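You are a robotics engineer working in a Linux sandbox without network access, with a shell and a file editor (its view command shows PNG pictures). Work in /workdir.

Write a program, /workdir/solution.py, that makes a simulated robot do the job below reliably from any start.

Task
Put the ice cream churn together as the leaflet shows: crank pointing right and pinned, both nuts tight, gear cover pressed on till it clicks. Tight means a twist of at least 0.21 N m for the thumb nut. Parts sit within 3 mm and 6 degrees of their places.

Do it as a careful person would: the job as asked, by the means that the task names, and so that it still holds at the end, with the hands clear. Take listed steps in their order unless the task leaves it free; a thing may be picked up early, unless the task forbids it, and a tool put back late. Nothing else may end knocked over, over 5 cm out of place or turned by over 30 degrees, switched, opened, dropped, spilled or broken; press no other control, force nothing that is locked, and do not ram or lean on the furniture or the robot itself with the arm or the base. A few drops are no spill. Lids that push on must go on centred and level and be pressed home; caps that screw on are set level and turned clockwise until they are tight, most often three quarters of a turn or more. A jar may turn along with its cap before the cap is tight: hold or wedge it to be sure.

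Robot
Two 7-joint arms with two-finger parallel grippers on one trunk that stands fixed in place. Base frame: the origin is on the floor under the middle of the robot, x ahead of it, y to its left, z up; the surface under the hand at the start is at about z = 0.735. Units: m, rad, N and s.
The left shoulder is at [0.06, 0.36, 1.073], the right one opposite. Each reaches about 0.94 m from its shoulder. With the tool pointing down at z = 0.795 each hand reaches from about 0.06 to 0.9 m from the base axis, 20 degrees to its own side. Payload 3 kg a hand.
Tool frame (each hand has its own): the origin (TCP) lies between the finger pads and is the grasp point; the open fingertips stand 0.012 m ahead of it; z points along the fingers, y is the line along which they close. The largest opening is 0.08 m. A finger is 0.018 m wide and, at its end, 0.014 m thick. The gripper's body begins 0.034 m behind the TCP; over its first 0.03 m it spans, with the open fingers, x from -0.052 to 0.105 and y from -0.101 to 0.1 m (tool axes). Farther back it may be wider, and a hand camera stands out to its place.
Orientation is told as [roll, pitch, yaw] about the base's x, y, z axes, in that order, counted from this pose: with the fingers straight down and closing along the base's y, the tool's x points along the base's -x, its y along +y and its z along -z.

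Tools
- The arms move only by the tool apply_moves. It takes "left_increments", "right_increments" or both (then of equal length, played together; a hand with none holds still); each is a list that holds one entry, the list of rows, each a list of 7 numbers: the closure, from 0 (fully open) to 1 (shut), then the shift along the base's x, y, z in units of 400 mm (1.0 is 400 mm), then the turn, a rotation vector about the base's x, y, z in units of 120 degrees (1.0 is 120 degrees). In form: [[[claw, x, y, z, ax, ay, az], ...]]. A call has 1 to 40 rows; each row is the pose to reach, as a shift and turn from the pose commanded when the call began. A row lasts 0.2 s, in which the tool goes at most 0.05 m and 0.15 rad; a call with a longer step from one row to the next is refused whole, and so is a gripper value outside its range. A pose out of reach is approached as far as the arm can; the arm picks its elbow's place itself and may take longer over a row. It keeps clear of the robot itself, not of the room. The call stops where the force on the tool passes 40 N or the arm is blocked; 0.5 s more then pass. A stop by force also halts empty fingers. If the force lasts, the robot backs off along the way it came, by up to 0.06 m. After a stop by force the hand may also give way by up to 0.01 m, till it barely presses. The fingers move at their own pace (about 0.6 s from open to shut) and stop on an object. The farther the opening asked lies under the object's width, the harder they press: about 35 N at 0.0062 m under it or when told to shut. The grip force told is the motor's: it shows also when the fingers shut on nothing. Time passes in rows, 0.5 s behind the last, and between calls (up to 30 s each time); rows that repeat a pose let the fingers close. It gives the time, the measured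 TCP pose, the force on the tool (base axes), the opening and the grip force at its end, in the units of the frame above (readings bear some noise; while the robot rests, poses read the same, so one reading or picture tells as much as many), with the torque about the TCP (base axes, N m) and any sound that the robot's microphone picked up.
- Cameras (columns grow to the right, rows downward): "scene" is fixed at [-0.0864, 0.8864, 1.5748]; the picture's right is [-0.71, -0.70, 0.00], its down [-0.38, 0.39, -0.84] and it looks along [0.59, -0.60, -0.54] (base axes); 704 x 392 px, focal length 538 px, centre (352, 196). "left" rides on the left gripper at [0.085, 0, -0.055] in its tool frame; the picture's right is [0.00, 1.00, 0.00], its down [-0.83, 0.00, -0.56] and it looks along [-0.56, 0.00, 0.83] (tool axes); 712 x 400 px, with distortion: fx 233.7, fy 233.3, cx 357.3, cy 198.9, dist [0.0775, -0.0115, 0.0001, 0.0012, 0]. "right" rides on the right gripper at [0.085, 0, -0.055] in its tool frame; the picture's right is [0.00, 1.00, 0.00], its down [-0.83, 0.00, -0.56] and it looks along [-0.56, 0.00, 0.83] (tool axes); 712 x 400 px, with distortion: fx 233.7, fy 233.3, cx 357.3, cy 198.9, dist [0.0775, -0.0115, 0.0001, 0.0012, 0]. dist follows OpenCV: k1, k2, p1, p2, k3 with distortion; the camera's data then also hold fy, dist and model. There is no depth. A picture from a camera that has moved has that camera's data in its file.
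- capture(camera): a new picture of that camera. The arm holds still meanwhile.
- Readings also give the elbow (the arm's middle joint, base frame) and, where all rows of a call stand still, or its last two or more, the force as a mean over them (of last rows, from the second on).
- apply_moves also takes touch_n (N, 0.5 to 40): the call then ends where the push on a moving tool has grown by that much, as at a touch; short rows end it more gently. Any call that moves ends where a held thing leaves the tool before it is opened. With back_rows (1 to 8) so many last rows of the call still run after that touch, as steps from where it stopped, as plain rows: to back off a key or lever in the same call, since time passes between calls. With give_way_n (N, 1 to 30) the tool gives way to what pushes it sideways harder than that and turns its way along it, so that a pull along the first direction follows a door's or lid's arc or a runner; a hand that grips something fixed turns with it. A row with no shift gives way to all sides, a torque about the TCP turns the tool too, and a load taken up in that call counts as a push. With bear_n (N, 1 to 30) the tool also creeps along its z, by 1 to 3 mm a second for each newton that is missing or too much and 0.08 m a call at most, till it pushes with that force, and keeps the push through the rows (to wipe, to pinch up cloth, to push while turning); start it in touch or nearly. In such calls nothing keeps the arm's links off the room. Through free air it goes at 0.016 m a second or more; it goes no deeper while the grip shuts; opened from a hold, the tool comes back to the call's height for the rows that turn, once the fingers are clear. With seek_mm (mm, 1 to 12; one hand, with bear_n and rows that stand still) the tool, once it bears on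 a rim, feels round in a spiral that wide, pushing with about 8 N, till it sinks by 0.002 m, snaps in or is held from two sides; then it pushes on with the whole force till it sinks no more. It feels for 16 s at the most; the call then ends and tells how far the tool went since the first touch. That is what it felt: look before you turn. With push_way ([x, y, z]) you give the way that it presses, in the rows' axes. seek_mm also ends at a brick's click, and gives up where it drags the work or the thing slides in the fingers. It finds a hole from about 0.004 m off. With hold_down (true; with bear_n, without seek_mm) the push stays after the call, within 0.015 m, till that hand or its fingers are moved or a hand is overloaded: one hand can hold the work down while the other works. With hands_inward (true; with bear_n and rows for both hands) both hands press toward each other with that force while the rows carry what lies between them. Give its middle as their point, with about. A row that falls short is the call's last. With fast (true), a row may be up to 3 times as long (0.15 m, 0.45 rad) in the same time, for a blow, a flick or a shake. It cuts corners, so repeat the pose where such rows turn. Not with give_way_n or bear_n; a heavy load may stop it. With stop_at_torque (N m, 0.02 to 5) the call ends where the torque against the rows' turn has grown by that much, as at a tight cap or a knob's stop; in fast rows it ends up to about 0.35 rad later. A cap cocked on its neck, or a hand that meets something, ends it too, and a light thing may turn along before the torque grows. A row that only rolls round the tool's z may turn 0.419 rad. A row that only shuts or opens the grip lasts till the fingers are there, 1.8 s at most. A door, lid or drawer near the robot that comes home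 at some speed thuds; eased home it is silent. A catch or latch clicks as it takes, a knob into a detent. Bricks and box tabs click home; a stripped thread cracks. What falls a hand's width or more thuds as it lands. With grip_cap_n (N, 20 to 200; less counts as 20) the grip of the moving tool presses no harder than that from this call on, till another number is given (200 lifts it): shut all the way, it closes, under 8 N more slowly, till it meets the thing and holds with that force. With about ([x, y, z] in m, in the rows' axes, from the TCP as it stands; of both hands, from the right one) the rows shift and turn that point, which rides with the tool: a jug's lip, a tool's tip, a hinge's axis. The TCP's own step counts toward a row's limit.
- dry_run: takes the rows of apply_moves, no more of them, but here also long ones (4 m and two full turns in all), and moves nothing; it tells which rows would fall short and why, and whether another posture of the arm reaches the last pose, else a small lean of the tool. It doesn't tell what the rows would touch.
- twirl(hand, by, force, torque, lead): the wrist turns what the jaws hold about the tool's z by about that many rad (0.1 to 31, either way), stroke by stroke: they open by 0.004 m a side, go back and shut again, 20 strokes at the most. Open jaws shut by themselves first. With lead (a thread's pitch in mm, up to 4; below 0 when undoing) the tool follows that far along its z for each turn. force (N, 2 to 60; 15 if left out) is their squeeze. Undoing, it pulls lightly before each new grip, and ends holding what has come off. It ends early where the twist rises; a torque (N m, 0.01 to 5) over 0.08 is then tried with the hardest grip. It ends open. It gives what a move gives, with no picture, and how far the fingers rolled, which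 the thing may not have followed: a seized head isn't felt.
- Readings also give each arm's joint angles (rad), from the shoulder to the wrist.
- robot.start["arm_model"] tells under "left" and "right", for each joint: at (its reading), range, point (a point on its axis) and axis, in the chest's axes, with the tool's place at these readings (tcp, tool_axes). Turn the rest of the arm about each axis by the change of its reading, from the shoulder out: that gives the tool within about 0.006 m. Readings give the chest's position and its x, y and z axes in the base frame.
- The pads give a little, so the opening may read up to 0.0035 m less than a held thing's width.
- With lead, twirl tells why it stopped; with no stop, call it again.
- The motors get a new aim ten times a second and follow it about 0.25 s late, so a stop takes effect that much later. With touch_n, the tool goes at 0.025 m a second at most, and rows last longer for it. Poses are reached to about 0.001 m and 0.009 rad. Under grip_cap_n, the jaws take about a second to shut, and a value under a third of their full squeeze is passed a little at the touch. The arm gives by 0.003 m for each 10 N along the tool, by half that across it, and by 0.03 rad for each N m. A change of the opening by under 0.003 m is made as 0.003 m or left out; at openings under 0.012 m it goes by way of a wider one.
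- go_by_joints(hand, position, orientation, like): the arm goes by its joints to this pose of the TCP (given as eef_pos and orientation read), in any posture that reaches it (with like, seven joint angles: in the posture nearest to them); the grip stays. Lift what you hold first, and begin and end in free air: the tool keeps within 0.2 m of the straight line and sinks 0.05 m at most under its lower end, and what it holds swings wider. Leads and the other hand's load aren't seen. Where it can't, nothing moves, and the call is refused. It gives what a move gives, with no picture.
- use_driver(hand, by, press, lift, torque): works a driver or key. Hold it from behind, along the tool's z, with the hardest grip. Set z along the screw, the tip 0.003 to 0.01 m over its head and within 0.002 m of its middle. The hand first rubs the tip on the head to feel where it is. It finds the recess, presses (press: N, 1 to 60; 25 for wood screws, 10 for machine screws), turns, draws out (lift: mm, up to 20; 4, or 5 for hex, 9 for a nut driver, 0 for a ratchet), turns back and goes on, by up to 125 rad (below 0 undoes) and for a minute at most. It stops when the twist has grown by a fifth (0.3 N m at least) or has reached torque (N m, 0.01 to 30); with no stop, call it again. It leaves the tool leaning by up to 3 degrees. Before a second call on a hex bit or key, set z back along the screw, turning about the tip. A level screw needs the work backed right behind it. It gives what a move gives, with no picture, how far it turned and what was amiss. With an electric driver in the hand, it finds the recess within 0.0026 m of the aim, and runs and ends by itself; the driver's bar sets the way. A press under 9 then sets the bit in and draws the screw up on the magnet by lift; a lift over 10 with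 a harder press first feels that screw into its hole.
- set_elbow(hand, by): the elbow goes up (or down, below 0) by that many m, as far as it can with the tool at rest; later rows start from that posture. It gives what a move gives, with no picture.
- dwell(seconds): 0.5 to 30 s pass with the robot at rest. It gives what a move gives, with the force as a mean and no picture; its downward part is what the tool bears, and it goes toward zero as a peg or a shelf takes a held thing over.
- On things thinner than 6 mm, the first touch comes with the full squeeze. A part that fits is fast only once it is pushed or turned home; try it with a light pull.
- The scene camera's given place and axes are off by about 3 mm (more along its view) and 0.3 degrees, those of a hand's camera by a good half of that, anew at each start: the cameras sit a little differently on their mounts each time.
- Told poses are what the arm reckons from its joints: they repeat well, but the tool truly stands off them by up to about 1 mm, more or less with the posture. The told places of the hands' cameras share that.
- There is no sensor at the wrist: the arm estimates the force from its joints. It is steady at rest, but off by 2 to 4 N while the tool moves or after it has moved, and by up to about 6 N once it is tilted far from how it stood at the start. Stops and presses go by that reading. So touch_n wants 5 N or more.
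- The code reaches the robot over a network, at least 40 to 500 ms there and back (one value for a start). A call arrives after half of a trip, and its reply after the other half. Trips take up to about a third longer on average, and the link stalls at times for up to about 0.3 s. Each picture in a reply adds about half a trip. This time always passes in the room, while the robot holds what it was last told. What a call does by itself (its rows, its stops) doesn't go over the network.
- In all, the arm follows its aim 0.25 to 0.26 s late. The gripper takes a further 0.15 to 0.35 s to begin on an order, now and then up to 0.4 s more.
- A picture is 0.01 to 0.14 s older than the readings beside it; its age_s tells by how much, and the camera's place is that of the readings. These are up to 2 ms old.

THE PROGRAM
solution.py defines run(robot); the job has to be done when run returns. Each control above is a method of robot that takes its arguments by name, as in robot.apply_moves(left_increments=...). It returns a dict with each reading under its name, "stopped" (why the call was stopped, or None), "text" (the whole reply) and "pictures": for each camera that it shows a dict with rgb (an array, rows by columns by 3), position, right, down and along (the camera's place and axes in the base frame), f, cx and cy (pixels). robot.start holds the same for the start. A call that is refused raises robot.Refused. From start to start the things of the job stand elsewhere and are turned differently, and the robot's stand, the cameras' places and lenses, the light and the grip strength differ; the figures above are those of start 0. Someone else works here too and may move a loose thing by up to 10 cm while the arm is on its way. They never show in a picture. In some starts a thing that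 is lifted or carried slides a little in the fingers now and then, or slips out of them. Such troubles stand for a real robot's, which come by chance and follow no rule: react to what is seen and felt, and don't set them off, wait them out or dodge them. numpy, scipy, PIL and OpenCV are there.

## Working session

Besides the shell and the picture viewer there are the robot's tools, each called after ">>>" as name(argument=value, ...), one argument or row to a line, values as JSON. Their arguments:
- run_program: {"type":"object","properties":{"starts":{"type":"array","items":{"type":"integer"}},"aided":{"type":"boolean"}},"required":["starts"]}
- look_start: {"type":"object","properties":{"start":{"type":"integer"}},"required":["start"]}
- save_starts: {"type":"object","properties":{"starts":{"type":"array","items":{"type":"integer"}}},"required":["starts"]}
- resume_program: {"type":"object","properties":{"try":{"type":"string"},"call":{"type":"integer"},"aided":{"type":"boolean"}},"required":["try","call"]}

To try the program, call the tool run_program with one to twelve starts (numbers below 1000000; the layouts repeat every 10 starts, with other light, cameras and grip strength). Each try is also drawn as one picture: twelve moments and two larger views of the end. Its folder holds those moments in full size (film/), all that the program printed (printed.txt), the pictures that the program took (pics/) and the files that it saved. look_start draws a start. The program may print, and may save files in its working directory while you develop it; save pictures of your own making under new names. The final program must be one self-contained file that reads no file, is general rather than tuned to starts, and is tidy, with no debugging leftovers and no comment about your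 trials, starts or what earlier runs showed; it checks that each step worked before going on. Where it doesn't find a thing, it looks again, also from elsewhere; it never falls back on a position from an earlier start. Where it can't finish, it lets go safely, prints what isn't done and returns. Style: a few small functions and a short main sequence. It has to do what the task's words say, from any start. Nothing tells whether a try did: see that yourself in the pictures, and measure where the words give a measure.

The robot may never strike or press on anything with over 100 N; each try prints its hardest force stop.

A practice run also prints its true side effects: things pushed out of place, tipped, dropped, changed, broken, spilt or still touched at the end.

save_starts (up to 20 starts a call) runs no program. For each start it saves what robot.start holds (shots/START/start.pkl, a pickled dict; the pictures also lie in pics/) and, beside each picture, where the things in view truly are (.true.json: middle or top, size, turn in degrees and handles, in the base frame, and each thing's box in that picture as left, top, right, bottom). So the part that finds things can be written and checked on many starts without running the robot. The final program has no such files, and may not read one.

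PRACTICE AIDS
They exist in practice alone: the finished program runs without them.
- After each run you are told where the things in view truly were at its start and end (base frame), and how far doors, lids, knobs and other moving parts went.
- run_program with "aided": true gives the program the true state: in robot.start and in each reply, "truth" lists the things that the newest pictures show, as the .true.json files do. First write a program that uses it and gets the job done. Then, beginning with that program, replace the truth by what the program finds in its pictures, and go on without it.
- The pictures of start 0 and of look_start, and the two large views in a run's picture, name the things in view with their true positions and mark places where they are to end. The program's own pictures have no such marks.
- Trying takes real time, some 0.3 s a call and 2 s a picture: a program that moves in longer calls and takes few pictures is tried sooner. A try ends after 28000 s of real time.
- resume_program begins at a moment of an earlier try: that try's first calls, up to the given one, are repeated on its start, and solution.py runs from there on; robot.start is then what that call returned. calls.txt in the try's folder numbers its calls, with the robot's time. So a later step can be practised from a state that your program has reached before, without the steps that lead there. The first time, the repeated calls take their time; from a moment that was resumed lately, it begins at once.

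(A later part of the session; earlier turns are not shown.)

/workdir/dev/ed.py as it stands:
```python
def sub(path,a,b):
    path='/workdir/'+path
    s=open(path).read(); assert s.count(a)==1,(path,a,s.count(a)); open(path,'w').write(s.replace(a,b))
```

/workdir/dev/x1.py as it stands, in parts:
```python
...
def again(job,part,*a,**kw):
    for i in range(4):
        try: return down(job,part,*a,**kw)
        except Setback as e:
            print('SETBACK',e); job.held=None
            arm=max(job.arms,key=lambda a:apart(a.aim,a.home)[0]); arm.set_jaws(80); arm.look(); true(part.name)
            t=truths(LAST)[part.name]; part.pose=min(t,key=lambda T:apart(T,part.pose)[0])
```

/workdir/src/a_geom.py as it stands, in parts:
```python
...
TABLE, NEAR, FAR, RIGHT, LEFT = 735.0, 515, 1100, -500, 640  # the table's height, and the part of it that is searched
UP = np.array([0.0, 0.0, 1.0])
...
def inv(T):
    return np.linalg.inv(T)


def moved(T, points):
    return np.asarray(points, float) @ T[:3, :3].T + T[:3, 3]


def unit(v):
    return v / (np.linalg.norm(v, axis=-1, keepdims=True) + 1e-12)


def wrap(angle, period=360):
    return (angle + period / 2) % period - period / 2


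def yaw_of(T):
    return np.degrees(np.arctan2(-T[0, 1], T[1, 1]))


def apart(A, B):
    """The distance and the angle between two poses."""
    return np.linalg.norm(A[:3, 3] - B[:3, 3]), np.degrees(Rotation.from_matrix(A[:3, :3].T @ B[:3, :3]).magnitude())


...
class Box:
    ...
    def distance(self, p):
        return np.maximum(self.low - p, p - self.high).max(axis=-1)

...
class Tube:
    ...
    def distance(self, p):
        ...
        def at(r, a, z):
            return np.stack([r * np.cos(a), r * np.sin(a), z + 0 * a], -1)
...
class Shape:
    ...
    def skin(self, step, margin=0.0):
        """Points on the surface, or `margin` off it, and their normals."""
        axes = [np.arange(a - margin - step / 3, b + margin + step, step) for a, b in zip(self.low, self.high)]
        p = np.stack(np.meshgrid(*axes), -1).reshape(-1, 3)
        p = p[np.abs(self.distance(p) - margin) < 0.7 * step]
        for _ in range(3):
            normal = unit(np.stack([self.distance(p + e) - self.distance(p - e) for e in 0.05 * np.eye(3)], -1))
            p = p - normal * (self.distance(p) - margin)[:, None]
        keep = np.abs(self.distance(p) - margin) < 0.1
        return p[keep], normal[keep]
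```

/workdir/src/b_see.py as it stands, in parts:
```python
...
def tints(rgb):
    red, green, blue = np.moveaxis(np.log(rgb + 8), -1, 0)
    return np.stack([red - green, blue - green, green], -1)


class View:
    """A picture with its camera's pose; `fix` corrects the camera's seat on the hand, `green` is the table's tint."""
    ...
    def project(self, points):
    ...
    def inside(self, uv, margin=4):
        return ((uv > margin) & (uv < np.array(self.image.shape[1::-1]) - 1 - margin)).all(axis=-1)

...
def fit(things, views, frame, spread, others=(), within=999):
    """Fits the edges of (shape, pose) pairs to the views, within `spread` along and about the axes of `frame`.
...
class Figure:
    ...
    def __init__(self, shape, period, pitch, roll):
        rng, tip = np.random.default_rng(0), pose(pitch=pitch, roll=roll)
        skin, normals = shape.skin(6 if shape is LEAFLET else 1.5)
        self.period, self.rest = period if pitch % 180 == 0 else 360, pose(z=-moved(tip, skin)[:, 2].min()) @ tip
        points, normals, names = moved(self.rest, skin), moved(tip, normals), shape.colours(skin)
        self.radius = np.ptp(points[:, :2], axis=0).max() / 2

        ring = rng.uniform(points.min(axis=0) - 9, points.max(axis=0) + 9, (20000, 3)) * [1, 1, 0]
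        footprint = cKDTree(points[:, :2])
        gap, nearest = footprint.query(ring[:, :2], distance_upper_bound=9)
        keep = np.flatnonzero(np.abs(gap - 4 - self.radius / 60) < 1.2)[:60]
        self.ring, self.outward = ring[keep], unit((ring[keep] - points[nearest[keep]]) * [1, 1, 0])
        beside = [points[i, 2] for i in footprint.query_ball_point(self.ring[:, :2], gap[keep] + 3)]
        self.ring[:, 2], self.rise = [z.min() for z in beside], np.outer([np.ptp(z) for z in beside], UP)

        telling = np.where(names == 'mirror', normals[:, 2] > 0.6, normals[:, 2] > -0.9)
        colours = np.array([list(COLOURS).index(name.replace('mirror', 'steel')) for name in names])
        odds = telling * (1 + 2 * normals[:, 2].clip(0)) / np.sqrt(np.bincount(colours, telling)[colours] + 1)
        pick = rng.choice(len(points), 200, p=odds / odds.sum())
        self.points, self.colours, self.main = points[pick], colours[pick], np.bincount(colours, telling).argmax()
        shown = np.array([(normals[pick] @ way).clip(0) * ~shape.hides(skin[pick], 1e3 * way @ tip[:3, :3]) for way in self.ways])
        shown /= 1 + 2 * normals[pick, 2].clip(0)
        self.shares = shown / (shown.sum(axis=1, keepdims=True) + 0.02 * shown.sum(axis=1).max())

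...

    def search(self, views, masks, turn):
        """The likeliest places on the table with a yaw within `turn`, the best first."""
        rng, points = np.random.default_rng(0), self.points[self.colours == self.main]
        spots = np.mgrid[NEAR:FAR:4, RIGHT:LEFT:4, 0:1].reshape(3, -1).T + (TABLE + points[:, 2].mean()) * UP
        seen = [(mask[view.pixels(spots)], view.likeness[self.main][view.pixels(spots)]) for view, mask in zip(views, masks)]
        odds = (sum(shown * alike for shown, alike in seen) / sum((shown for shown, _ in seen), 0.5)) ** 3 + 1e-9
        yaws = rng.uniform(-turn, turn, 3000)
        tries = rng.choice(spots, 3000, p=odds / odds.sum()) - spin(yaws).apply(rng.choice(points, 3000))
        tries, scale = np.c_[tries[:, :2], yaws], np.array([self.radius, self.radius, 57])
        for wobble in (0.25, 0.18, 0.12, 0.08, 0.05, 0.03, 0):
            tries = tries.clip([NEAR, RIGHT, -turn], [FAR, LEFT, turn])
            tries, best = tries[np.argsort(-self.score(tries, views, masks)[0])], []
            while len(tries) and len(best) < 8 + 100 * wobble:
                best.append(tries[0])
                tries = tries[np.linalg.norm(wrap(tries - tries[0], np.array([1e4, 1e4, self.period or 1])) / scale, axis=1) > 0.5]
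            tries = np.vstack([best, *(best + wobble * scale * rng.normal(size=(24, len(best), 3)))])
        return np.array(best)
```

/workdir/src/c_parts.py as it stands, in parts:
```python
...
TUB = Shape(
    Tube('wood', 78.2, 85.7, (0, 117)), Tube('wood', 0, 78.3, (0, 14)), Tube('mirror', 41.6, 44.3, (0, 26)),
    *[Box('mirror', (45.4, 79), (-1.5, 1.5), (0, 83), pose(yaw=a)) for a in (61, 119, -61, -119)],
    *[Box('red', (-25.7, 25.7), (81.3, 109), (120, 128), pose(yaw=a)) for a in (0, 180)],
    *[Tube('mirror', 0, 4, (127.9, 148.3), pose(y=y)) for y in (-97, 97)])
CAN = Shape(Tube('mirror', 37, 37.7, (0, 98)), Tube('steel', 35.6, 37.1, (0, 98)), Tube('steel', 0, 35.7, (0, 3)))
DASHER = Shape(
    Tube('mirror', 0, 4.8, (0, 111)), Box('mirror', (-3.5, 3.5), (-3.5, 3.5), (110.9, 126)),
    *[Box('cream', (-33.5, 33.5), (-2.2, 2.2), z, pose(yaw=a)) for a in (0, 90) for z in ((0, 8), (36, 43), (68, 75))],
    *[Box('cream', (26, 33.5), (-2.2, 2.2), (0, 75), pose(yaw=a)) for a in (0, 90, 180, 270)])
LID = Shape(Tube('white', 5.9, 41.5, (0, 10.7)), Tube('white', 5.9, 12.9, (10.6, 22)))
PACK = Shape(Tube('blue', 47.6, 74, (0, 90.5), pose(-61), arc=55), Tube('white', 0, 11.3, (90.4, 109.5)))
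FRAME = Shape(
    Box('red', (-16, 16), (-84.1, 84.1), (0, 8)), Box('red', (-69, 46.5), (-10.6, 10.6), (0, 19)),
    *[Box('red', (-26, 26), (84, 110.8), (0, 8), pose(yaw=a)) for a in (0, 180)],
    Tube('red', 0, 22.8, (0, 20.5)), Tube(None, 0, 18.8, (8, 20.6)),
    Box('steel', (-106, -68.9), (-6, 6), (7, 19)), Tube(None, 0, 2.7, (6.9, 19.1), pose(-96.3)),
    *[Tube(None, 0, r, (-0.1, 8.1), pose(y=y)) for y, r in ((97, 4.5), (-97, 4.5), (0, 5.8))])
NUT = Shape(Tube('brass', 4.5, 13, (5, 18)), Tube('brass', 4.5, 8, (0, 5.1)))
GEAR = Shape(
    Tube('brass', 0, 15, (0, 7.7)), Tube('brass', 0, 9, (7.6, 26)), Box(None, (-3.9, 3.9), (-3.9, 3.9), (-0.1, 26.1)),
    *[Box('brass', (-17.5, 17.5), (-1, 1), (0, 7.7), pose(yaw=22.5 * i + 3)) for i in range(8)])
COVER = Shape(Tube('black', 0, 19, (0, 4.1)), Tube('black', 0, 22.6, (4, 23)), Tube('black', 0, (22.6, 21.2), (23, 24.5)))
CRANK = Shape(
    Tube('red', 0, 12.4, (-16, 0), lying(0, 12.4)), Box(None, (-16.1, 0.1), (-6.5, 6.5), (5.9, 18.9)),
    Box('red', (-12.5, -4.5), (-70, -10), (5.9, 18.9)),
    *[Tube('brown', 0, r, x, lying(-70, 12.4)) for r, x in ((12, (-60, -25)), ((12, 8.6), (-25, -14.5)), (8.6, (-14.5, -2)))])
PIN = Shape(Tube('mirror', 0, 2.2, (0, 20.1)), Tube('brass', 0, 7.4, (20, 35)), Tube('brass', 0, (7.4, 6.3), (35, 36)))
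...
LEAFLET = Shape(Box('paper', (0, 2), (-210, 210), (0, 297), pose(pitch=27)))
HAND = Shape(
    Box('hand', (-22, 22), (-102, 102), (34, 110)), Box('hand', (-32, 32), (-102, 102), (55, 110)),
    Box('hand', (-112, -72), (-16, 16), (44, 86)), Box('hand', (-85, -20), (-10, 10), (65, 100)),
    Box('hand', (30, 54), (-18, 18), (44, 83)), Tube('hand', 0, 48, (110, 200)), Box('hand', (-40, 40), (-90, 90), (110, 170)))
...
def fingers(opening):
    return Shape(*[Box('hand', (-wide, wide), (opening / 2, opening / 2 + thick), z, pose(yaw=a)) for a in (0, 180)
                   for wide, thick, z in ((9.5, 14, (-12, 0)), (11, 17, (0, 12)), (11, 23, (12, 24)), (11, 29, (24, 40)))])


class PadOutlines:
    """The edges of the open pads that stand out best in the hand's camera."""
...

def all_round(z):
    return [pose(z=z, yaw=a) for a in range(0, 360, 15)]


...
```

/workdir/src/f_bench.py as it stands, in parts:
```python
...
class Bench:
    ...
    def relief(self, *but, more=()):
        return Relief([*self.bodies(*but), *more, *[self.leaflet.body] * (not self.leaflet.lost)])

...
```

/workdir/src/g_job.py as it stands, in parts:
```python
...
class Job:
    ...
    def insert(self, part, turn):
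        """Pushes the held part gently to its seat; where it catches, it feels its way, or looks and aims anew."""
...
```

```bash
cd /workdir && cp -r src /tmp/src_ctx4a && python3 - <<'EOF'
exec(open('/workdir/dev/ed.py').read())
# ---- geometry
sub('src/a_geom.py','''    return np.degrees(np.arctan2(-T[0, 1], T[1, 1]))
''','''    return np.degrees(np.arctan2(-T[..., 0, 1], T[..., 1, 1]))
''')
sub('src/a_geom.py','''        return p[keep], normal[keep]
''','''        return p[keep], normal[keep]

    @cached_property
    def cloud(self):
        return self.skin(max(1.5, self.size / 200))[0]

    def resting(self, pitch, roll):
        """Its pose when it is tipped by these angles and lies on the origin."""
        tip = pose(pitch=pitch, roll=roll)
        points = moved(tip, self.cloud)
        low, high = points.min(axis=0), points.max(axis=0)
        return pose(*-(low + high)[:2] / 2, -low[2]) @ tip
''')
# ---- figures
sub('src/b_see.py','''        skin, normals = shape.skin(6 if shape is LEAFLET else 1.5)
        self.period, self.rest = period if pitch % 180 == 0 else 360, pose(z=-moved(tip, skin)[:, 2].min()) @ tip
''','''        skin, normals = shape.skin(max(1.5, shape.size / 200))
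        self.period, self.rest = period if pitch % 180 == 0 else 360, shape.resting(pitch, roll)
''')
sub('src/b_see.py','''    def search(self, views, masks, turn):
        """The likeliest places on the table with a yaw within `turn`, the best first."""
        rng, points = np.random.default_rng(0), self.points[self.colours == self.main]
        spots = np.mgrid[NEAR:FAR:4, RIGHT:LEFT:4, 0:1].reshape(3, -1).T + (TABLE + points[:, 2].mean()) * UP
''','''    def search(self, views, masks, low, high):
        """The likeliest places between two rows of x, y and yaw, the best first."""
        rng, points = np.random.default_rng(0), self.points[self.colours == self.main]
        spots = np.mgrid[low[0]:high[0]:4, low[1]:high[1]:4, 0:1].reshape(3, -1).T + (TABLE + points[:, 2].mean()) * UP
''')
sub('src/b_see.py','rng.uniform(-turn, turn, 3000)','rng.uniform(low[2], high[2], 3000)')
sub('src/b_see.py','tries.clip([NEAR, RIGHT, -turn], [FAR, LEFT, turn])','tries.clip(low, high)')
# ---- parts
s=open('src/c_parts.py').read()
s=s[:s.index('def all_round(z):')]
s+='''UPRIGHT, SIDE, OVER = (0, 0), (90, 0), (180, 0)  # ways to lie on the table, as pitch and roll


@dataclass(eq=False)
class Part:
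    name: str
    shape: Shape
    period: int = 360         # the turn after which it is the same again; 0 for round parts
    parent: 'Part' = None     # what it goes onto
    seat: np.ndarray = None   # where it comes to rest there
    entry: tuple = ()         # the shift from that place to where it stands free
    catch: float = 0          # once it is this near to its seat, nothing can hold it up
    pinches: tuple = ()       # where it can be held: a pose with y from pad to pad, and the width there
    rests: tuple = (UPRIGHT,)  # the ways in which it can lie
    sway: int = 0             # the tilt from which it drops into such a way
    base: object = None       # the part or the arm that carries it
    local: np.ndarray = None  # its pose there, or in the room
    figure: Figure = None     # how it lies on the table
    lost: bool = True
    tumbled: bool = False     # whether it may lie in another way than it did

    @property
    def pose(self):
        return self.base.pose @ self.local if self.base else self.local

    @pose.setter
    def pose(self, T):
        self.local = inv(self.base.pose) @ T if self.base else T

    @property
    def body(self):
        return self.shape, self.pose

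    @property
    def mounted(self):
        return isinstance(self.base, Part)

    def target(self, off=0.0):
        """Its seat in the room, or a pose so far out along the way to it."""
        return self.parent.pose @ self.seat @ pose(*off * unit(np.array(self.entry)))

    def short(self):
        """How far it still is from its seat along that way."""
        return (inv(self.target()) @ self.pose)[:3, 3] @ unit(np.array(self.entry))

    def hand_to(self, base):
        T, self.base = self.pose, base
        self.pose = T

    def lose(self):
        self.hand_to(None)
        self.lost = self.tumbled = True

    def settle(self):
        """Takes the part to rest on its seat, but for the play that it has there."""
        self.hand_to(self.parent)
        off = inv(self.seat) @ self.local
        self.local = self.seat @ pose(*off[:2, 3], 0, wrap(yaw_of(off), self.period) if self.period else 0)

    def turns(self):
        return np.array([pose(yaw=a) for a in range(0, 360, self.period or 15)])


def across(z, width, *yaws):
    return tuple((pose(z=z, yaw=a), width) for a in yaws or [0])


def churn():
    """The parts in the order of the leaflet."""
    any_way = UPRIGHT, SIDE, OVER
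    tub = Part('tub', TUB, 180)
    can = Part('can', CAN, 0, tub, pose(z=14), (0, 0, 104), 8, across(85, 76), any_way)
    dasher = Part('dasher', DASHER, 90, can, pose(z=4), (0, 0, 96), 20, across(117, 9) + across(99, 10, 45),
                  (UPRIGHT, (45, 90)))
    lid = Part('lid', LID, 0, can, pose(z=91), (0, 0, 41), 4.5, across(16, 26), (UPRIGHT, OVER))
    packs = [Part('pack', PACK, 360, tub, pose(yaw=a) @ pose(61, 0, 14), (0, 0, 104), 9,
                  across(101, 22.5, *range(0, 180, 15)), (UPRIGHT, SIDE, (-90, 0))) for a in (0, 180)]
    frame = Part('frame', FRAME, 360, tub, pose(z=128), (0, 0, 21), 6, ((pose(-37, 0, 11), 21),), (UPRIGHT, OVER))
    nuts = [Part('nut', NUT, 0, frame, pose(0, y, 15.5), (0, 0, 6), 3, across(12, 27), any_way, 16) for y in (97, -97)]
    gear = Part('gear', GEAR, 90, frame, pose(z=8), (0, 0, 13), 5, across(18.5, 17.5, *range(0, 90, 15)),
                (UPRIGHT, (115, 0), OVER), 40)
    cover = Part('cover', COVER, 0, frame, pose(z=16.5), (0, 0, 18), 7, across(15, 45), any_way, 12)
    crank = Part('crank', CRANK, 360, frame, pose(-70, 0, 0.6), (-39, 0, 0), 4,
                 ((pose(-8.5, -27, 12.4, 90), 9), (pose(-50, -70, 12.4), 24)), any_way)
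    pin = Part('pin', PIN, 0, frame, pose(-96.3, 0, -0.5), (0, 0, 21), 10, across(28.5, 14), (SIDE, OVER), 16)
    return [tub, can, dasher, lid, *packs, frame, *nuts, gear, cover, crank, pin]
'''
open('src/c_parts.py','w').write(s)
EOF
cat > src/d_arm.py <<'EOF'


# ---------------------------------------------------------------- arms

CAMERA = pose(-85, 0, 55, 90, 0, 145.77)  # where it is meant to sit on the hand
GIVE = np.array([0.2, 0.2, 0.65])         # how far the tool stays behind the arm's aim, for each N on it


class Setback(Exception):
    """A step went wrong and may be tried again."""


class Arm:
    """One arm. A hand's pose has its origin at the TCP, z up the fingers and the camera toward -x."""

    def __init__(self, robot, side):
        self.robot, self.side, self.sign = robot, side, 1 if side == 'left' else -1
        self.shoulder, self.home = np.array([60, 360 * self.sign, 1073]), pose(470, 400 * self.sign, 1060)
        self.opening, self.bias = 80, np.zeros(3)
        self.read(robot.start)
        self.calibrate(robot.start['pictures'][side])

    def read(self, reply):
        position, angles, width, joints, self.force = (np.array(reply[f'{self.side}_{name}']) for name in (
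            'eef_pos', 'orientation', 'gripper_width', 'joint angles', 'ft_force'))
        self.pose = pose(*1000 * position + self.bias, *np.degrees(angles[::-1]))
        self.reply, self.width, self.wrist = reply, 1000 * width, np.degrees(joints[6])

    def locate(self, picture):
        """Takes the hand's pose from that of its camera; in free air the arm's aim is there too."""
        H = View(picture).pose @ inv(CAMERA)
        self.bias += H[:3, 3] - self.pose[:3, 3]
        self.pose = self.aim = H

    def calibrate(self, picture):
        """Finds how the camera truly sits from the outlines of the open finger pads, and how it shows the table."""
        self.locate(picture)
        view, H = View(picture), self.pose
        guesses = [H @ pose(d, 0, -d) @ inv(H) for d in (0, 3, -3)]
        fits = [(g, *fit([(PadOutlines(), g @ H)], [view], H, (1.5, 1.5, 1.5, 0, 0, 0))) for g in guesses]
        guess, motion, _ = max(fits, key=lambda f: f[2])
        self.fix = inv(view.pose) @ inv(motion @ guess) @ view.pose
        table = np.array(list(product(range(540, 900, 6), range(-400, 500, 6), [TABLE])))
        pixels = view.image[view.pixels(table[view.inside(view.project(table))])]
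        self.green = np.median(tints(pixels), axis=0) - [0, 0, 0.05]

    def look(self):
        picture = self.robot.capture(camera=self.side)['pictures'][self.side]
        self.locate(picture)
        return View(picture, self.fix, self.green, [(fingers(round(self.width) - 2), self.pose @ pose(z=-1))])

    # -------- reach

    def bearing(self, H):
        away = H[..., :2, 3] - self.shoulder[:2]
        return np.degrees(np.arctan2(away[..., 1], away[..., 0]))

    def slack(self, H):
        """How much farther the arm could stretch at these poses."""
        x, y, z = np.einsum('...ji,...j->i...', H[..., :3, :3], self.shoulder - H[..., :3, 3])
        return 719 - np.hypot(z - 207, np.hypot(x, y) - 88)

    def strain(self, H):
        """What it costs to stand at these poses: little in the middle of the arm's ranges, infinite beyond them."""
        turn, slack = wrap(yaw_of(H) - self.bearing(H) + 45 * self.sign), self.slack(H)
        lean = np.degrees(np.arccos(H[..., 2, 2].clip(-1, 1)))
        beyond = (slack < 7) | (np.abs(turn) > 150 - lean / 2) | (lean > 51) | (np.abs(H[..., 2, 1]) > 0.25)
        return np.where(beyond, np.inf, np.abs(turn - 45 * self.sign) / 120 + (30 - slack).clip(0) / 12 + lean / 32)

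    def drawn_in(self, H):
        while self.slack(H) < 2:
            H = pose(*unit(self.shoulder - H[:3, 3])) @ H
        return H

    # -------- moving

    def numbers(self, H, wrist):
        """x, y, z, yaw, pitch and roll; the yaw is counted so that the last joint is within half a turn of `wrist`."""
        roll, pitch, yaw = Rotation.from_matrix(H[:3, :3]).as_euler('xyz', degrees=True)
        middle = self.bearing(H) + wrist * self.sign
        return np.array([*H[:3, 3], middle + wrap(yaw - middle), pitch, roll])

    def path(self, goal, step=35):
        start = self.numbers(self.aim, self.wrist)
        end = self.numbers(goal, self.wrist if apart(self.aim, goal)[1] < 10 else -45)
        count = int(max(np.linalg.norm(end[:3] - start[:3]) / step, np.linalg.norm(end[3:] - start[3:]) / 7)) + 1
        return [pose(*n) for n in np.linspace(start, end, count + 1)[1:]]

    def row(self, H):
        turn = Rotation.from_matrix(H[:3, :3] @ self.aim[:3, :3].T).as_rotvec(degrees=True)
        return np.r_[1 - self.opening / 80, (H[:3, 3] - self.aim[:3, 3]) / 400, turn / 120].tolist()

    def play(self, path, **options):
        """Runs one call along the poses; tells why it ended early, if it did."""
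        try:
            self.read(self.robot.apply_moves(**{self.side + '_increments': [[self.row(H) for H in path]]}, **options))
        except self.robot.Refused as refusal:
            raise Setback(refusal) from None
        stop = self.reply['stopped'] or next((key for key in self.reply if 'out of reach' in key), None)
        self.aim = self.pose if stop else path[-1]
        return stop

    def move(self, goal, step=35, **options):
        """Goes straight to the pose, or as nearly as the arm reaches, by `step` mm a row."""
        path = [self.drawn_in(H) for H in self.path(goal, step)]
        turn = sum(apart(A, B)[1] for A, B in zip(path, path[1:]))
        for piece in np.array_split(path, int(max(len(path) / 39, turn / 140)) + 1):
            stop = self.play(piece, **options)
            if stop:
                return stop

    def go(self, goal, step, **options):
        stop = self.move(goal, step, **options)
        if stop:
            raise Setback(stop)

    def rise(self, height, step):
        self.go(pose(z=height) @ self.aim, step)

    def lower(self, goal):
        """Comes down the last bit by feel; it may touch just short of the pose."""
        if self.move(goal, 4, touch_n=8) and apart(self.pose, goal)[0] > 3.5:
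            raise Setback('the hand has met something')

    def bear(self, way, force, **options):
        """Pushes that way with a force; tells whether a click was heard."""
        if not self.play([self.aim] * 10, bear_n=force, push_way=way.tolist(), **options):
            self.aim = pose(*way * np.clip(-self.force @ way, 0, force) * GIVE) @ self.pose
        return 'heard' in self.reply

    def twirl(self, **options):
        self.read(self.robot.twirl(hand=self.side, **options))
        self.aim, self.opening = self.pose, min(80, self.width)
        return self.reply['stopped'] or ''

    def set_jaws(self, opening):
        self.opening = min(80, opening)
        self.play([self.aim])
EOF
cat > src/e_plan.py <<'EOF'


# ---------------------------------------------------------------- planning

PICK_GAP, PUT_GAP = 16, 6  # by how much the jaws stand wider than the part
DEPTHS = [(0, 3, 0), (0, 8, 0.2), (5, 8, 0.8), (-5, 8, 0.8)]  # the TCP's x and z from the pinch, and what that costs


@cache
def hand_points(width, gap, finger_room, hand_room):
    """Points round the hand and all that its fingers sweep, with that much room beside the fingers and round the rest."""
    tips = fingers(min(80, width + gap)).skin(2.5, finger_room)[0]
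    tips = tips[(np.abs(tips[:, 1]) > min(80, width + gap) / 2 + 4) & (tips[:, 2] > -12.1)]
    closed = fingers(width + 3).skin(2.5)[0]
    body, normals = HAND.skin(7, hand_room)
    return np.vstack([tips, closed[closed[:, 2] < 10], body[normals[:, 2] < 0.5]]).astype(np.float32)


@cache
def grips_on(part):
    """The hand's poses on a part that keep clear of it, at any lean and depth; their widths; their costs."""
    found = []
    for (i, (pinch, width)), lean, flip, (x, z, cost) in product(enumerate(part.pinches), range(-176, 177, 8), (0, 180), DEPTHS):
        G = pinch @ pose(pitch=lean) @ pose(x, 0, z, flip)
        points = moved(G, hand_points(width, PICK_GAP, 0, 3))
        points = points[((points > part.shape.low - 1) & (points < part.shape.high + 1)).all(axis=1)]
        if not len(points) or part.shape.distance(points).min() > 0.5:
            found.append((G, width, cost + 2 * (width != part.pinches[0][1])))
    return [np.array(column) for column in zip(*found)]


class Relief:
    """The heights of things over the table, on a grid of 2 mm."""

    def __init__(self, bodies):
        self.top = np.full((500, 900), TABLE + 0.5)
        for shape, T in bodies:
            points = moved(T, shape.cloud)
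            np.maximum.at(self.top, self.cells(points), points[:, 2])

    def cells(self, points):
        return ((points[:, 0] - 300) / 2).astype(int).clip(0, 499), ((points[:, 1] + 900) / 2).astype(int).clip(0, 899)

    def risk(self, H, width, gap):
        """What it costs to lower a hand to this pose: nothing with room to spare, infinite if it would hit."""
        for cost, rooms in ((np.inf, (0, 4)), (2, (2, 8)), (0.7, (4, 14))):
            points = moved(H, hand_points(width, gap, *rooms))
            if (points[:, 2] < self.top[self.cells(points)]).any():
                return cost
        return 0


@dataclass
class Plan:
    arm: Arm
    grip: np.ndarray  # the hand's pose on the part
    width: float      # between the fingers
    end: np.ndarray   # the part's pose where it goes
    final: bool       # whether that is its seat


class Planner:
    """Chooses the arm and the grip for a part's next move."""

    def __init__(self, arms, part, relief):
        self.arms, self.part, self.relief = arms, part, relief
        self.grips, self.widths, self.costs = grips_on(part)
        self.starts = part.pose @ part.turns()
        self.picks = self.stances(self.starts, PICK_GAP)

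    def stances(self, places, gap):
        """The costs of holding the part at these poses, by place, arm and grip."""
        hands = places[:, None] @ self.grips
        costs = np.stack([arm.strain(hands) for arm in self.arms], 1) + self.costs / 2
        for place, grip in np.argwhere(np.isfinite(costs).any(axis=1)):
            costs[place, :, grip] += self.relief.risk(hands[place, grip], self.widths[grip], gap)
        return costs

    def best(self, ends, puts, finals):
        """The cheapest move to one of the ends, of which so many are the seat; None if there is none."""
        total = self.picks.min(axis=0) + puts.min(axis=0)
        arm, grip = np.unravel_index(total.argmin(), total.shape)
        if total[arm, grip] < np.inf:
            turn, end = self.part.turns()[self.picks[:, arm, grip].argmin()], puts[:, arm, grip].argmin()
            return Plan(self.arms[arm], turn @ self.grips[grip], self.widths[grip], ends[end] @ inv(turn), end < finals)

    @cached_property
    def seats(self):
        home, out = (self.part.target(off) @ self.part.turns() for off in (0, np.linalg.norm(self.part.entry)))
        return home, np.maximum(self.stances(home, PUT_GAP), self.stances(out, PUT_GAP))

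    def layovers(self, spots):
        """For ways to lie at the spots: their poses, and by tilt the poses and costs of putting the part down so."""
        part = self.part
        ways = [(cost + (pitch != 0), T @ pose(yaw=yaw), pitch, roll) for T, cost in spots
                for pitch, roll in part.rests if (pitch, roll) != OVER for yaw in range(0, 360, 30)]
        ends, puts = [], []
        for tilt in sorted({0, part.sway, -part.sway}, key=abs):
            rests = {(pitch, roll): part.shape.resting(pitch + tilt, roll) for pitch, roll in part.rests}
            ends.append(np.array([T @ rests[pitch, roll] for _, T, pitch, roll in ways]))
            costs = [cost + 2 * bool(tilt) + np.inf * 1 if pitch and abs(tilt) > 20 else cost + 2 * bool(tilt) for cost, _, pitch, _ in ways]
            puts.append(self.stances(ends[-1], PICK_GAP) + np.array(costs)[:, None, None])
        return np.array(ends), np.array(puts)

    def aside(self, spots):
        ends, puts = self.layovers(spots)
        return self.best(np.concatenate(ends), np.concatenate(puts), 0)

    def direct(self):
        return self.best(*self.seats, len(self.seats[0]))

    def roundabout(self, spots):
        """The first of up to four moves that take the part to its seat by way of the table."""
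        (seats, mounts), (ends, puts) = self.seats, self.layovers(spots)
        onward = mounts.min(axis=0)
        for _ in range(3):
            via = puts + 3 + (puts[0] + onward).min(axis=(1, 2))[:, None, None]
            onward = np.minimum(onward, via.min(axis=(0, 1)))
        return self.best(np.concatenate([seats, *ends]), np.concatenate([mounts, *via]), len(seats))
EOF
python3 - <<'EOF'
exec(open('/workdir/dev/ed.py').read())
sub('src/e_plan.py','''            costs = [cost + 2 * bool(tilt) + np.inf * 1 if pitch and abs(tilt) > 20 else cost + 2 * bool(tilt) for cost, _, pitch, _ in ways]
''','''            costs = [np.inf if pitch and abs(tilt) > 20 else cost + 2 * bool(tilt) for cost, _, pitch, _ in ways]
''')
sub('src/e_plan.py','''    for (i, (pinch, width)), lean, flip, (x, z, cost) in product(enumerate(part.pinches), range''','''    for (pinch, width), lean, flip, (x, z, cost) in product(part.pinches, range''')
EOF
python3 - <<'EOF'
import sys; sys.path.insert(0,'/workdir/dev')
import numpy as np
exec(open('/workdir/src/a_geom.py').read())
MOUNT=np.eye(4); MOUNT[:3,:3]=np.array([[0,1,0],[-0.8268,0,-0.5625],[-0.5625,0,0.8268]]).T; MOUNT[:3,3]=[85,0,-55]
C=np.diag([-1.,1,-1,1])@MOUNT; print(C.round(3)); print(Rotation.from_matrix(C[:3,:3]).as_euler('xyz',degrees=True)[::-1])
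EOF
```

```text
[[  0.      0.827   0.562 -85.   ]
 [  1.      0.      0.      0.   ]
 [  0.      0.562  -0.827  55.   ]
 [  0.      0.      0.      1.   ]]
[ 90.           0.         145.77118158]
```

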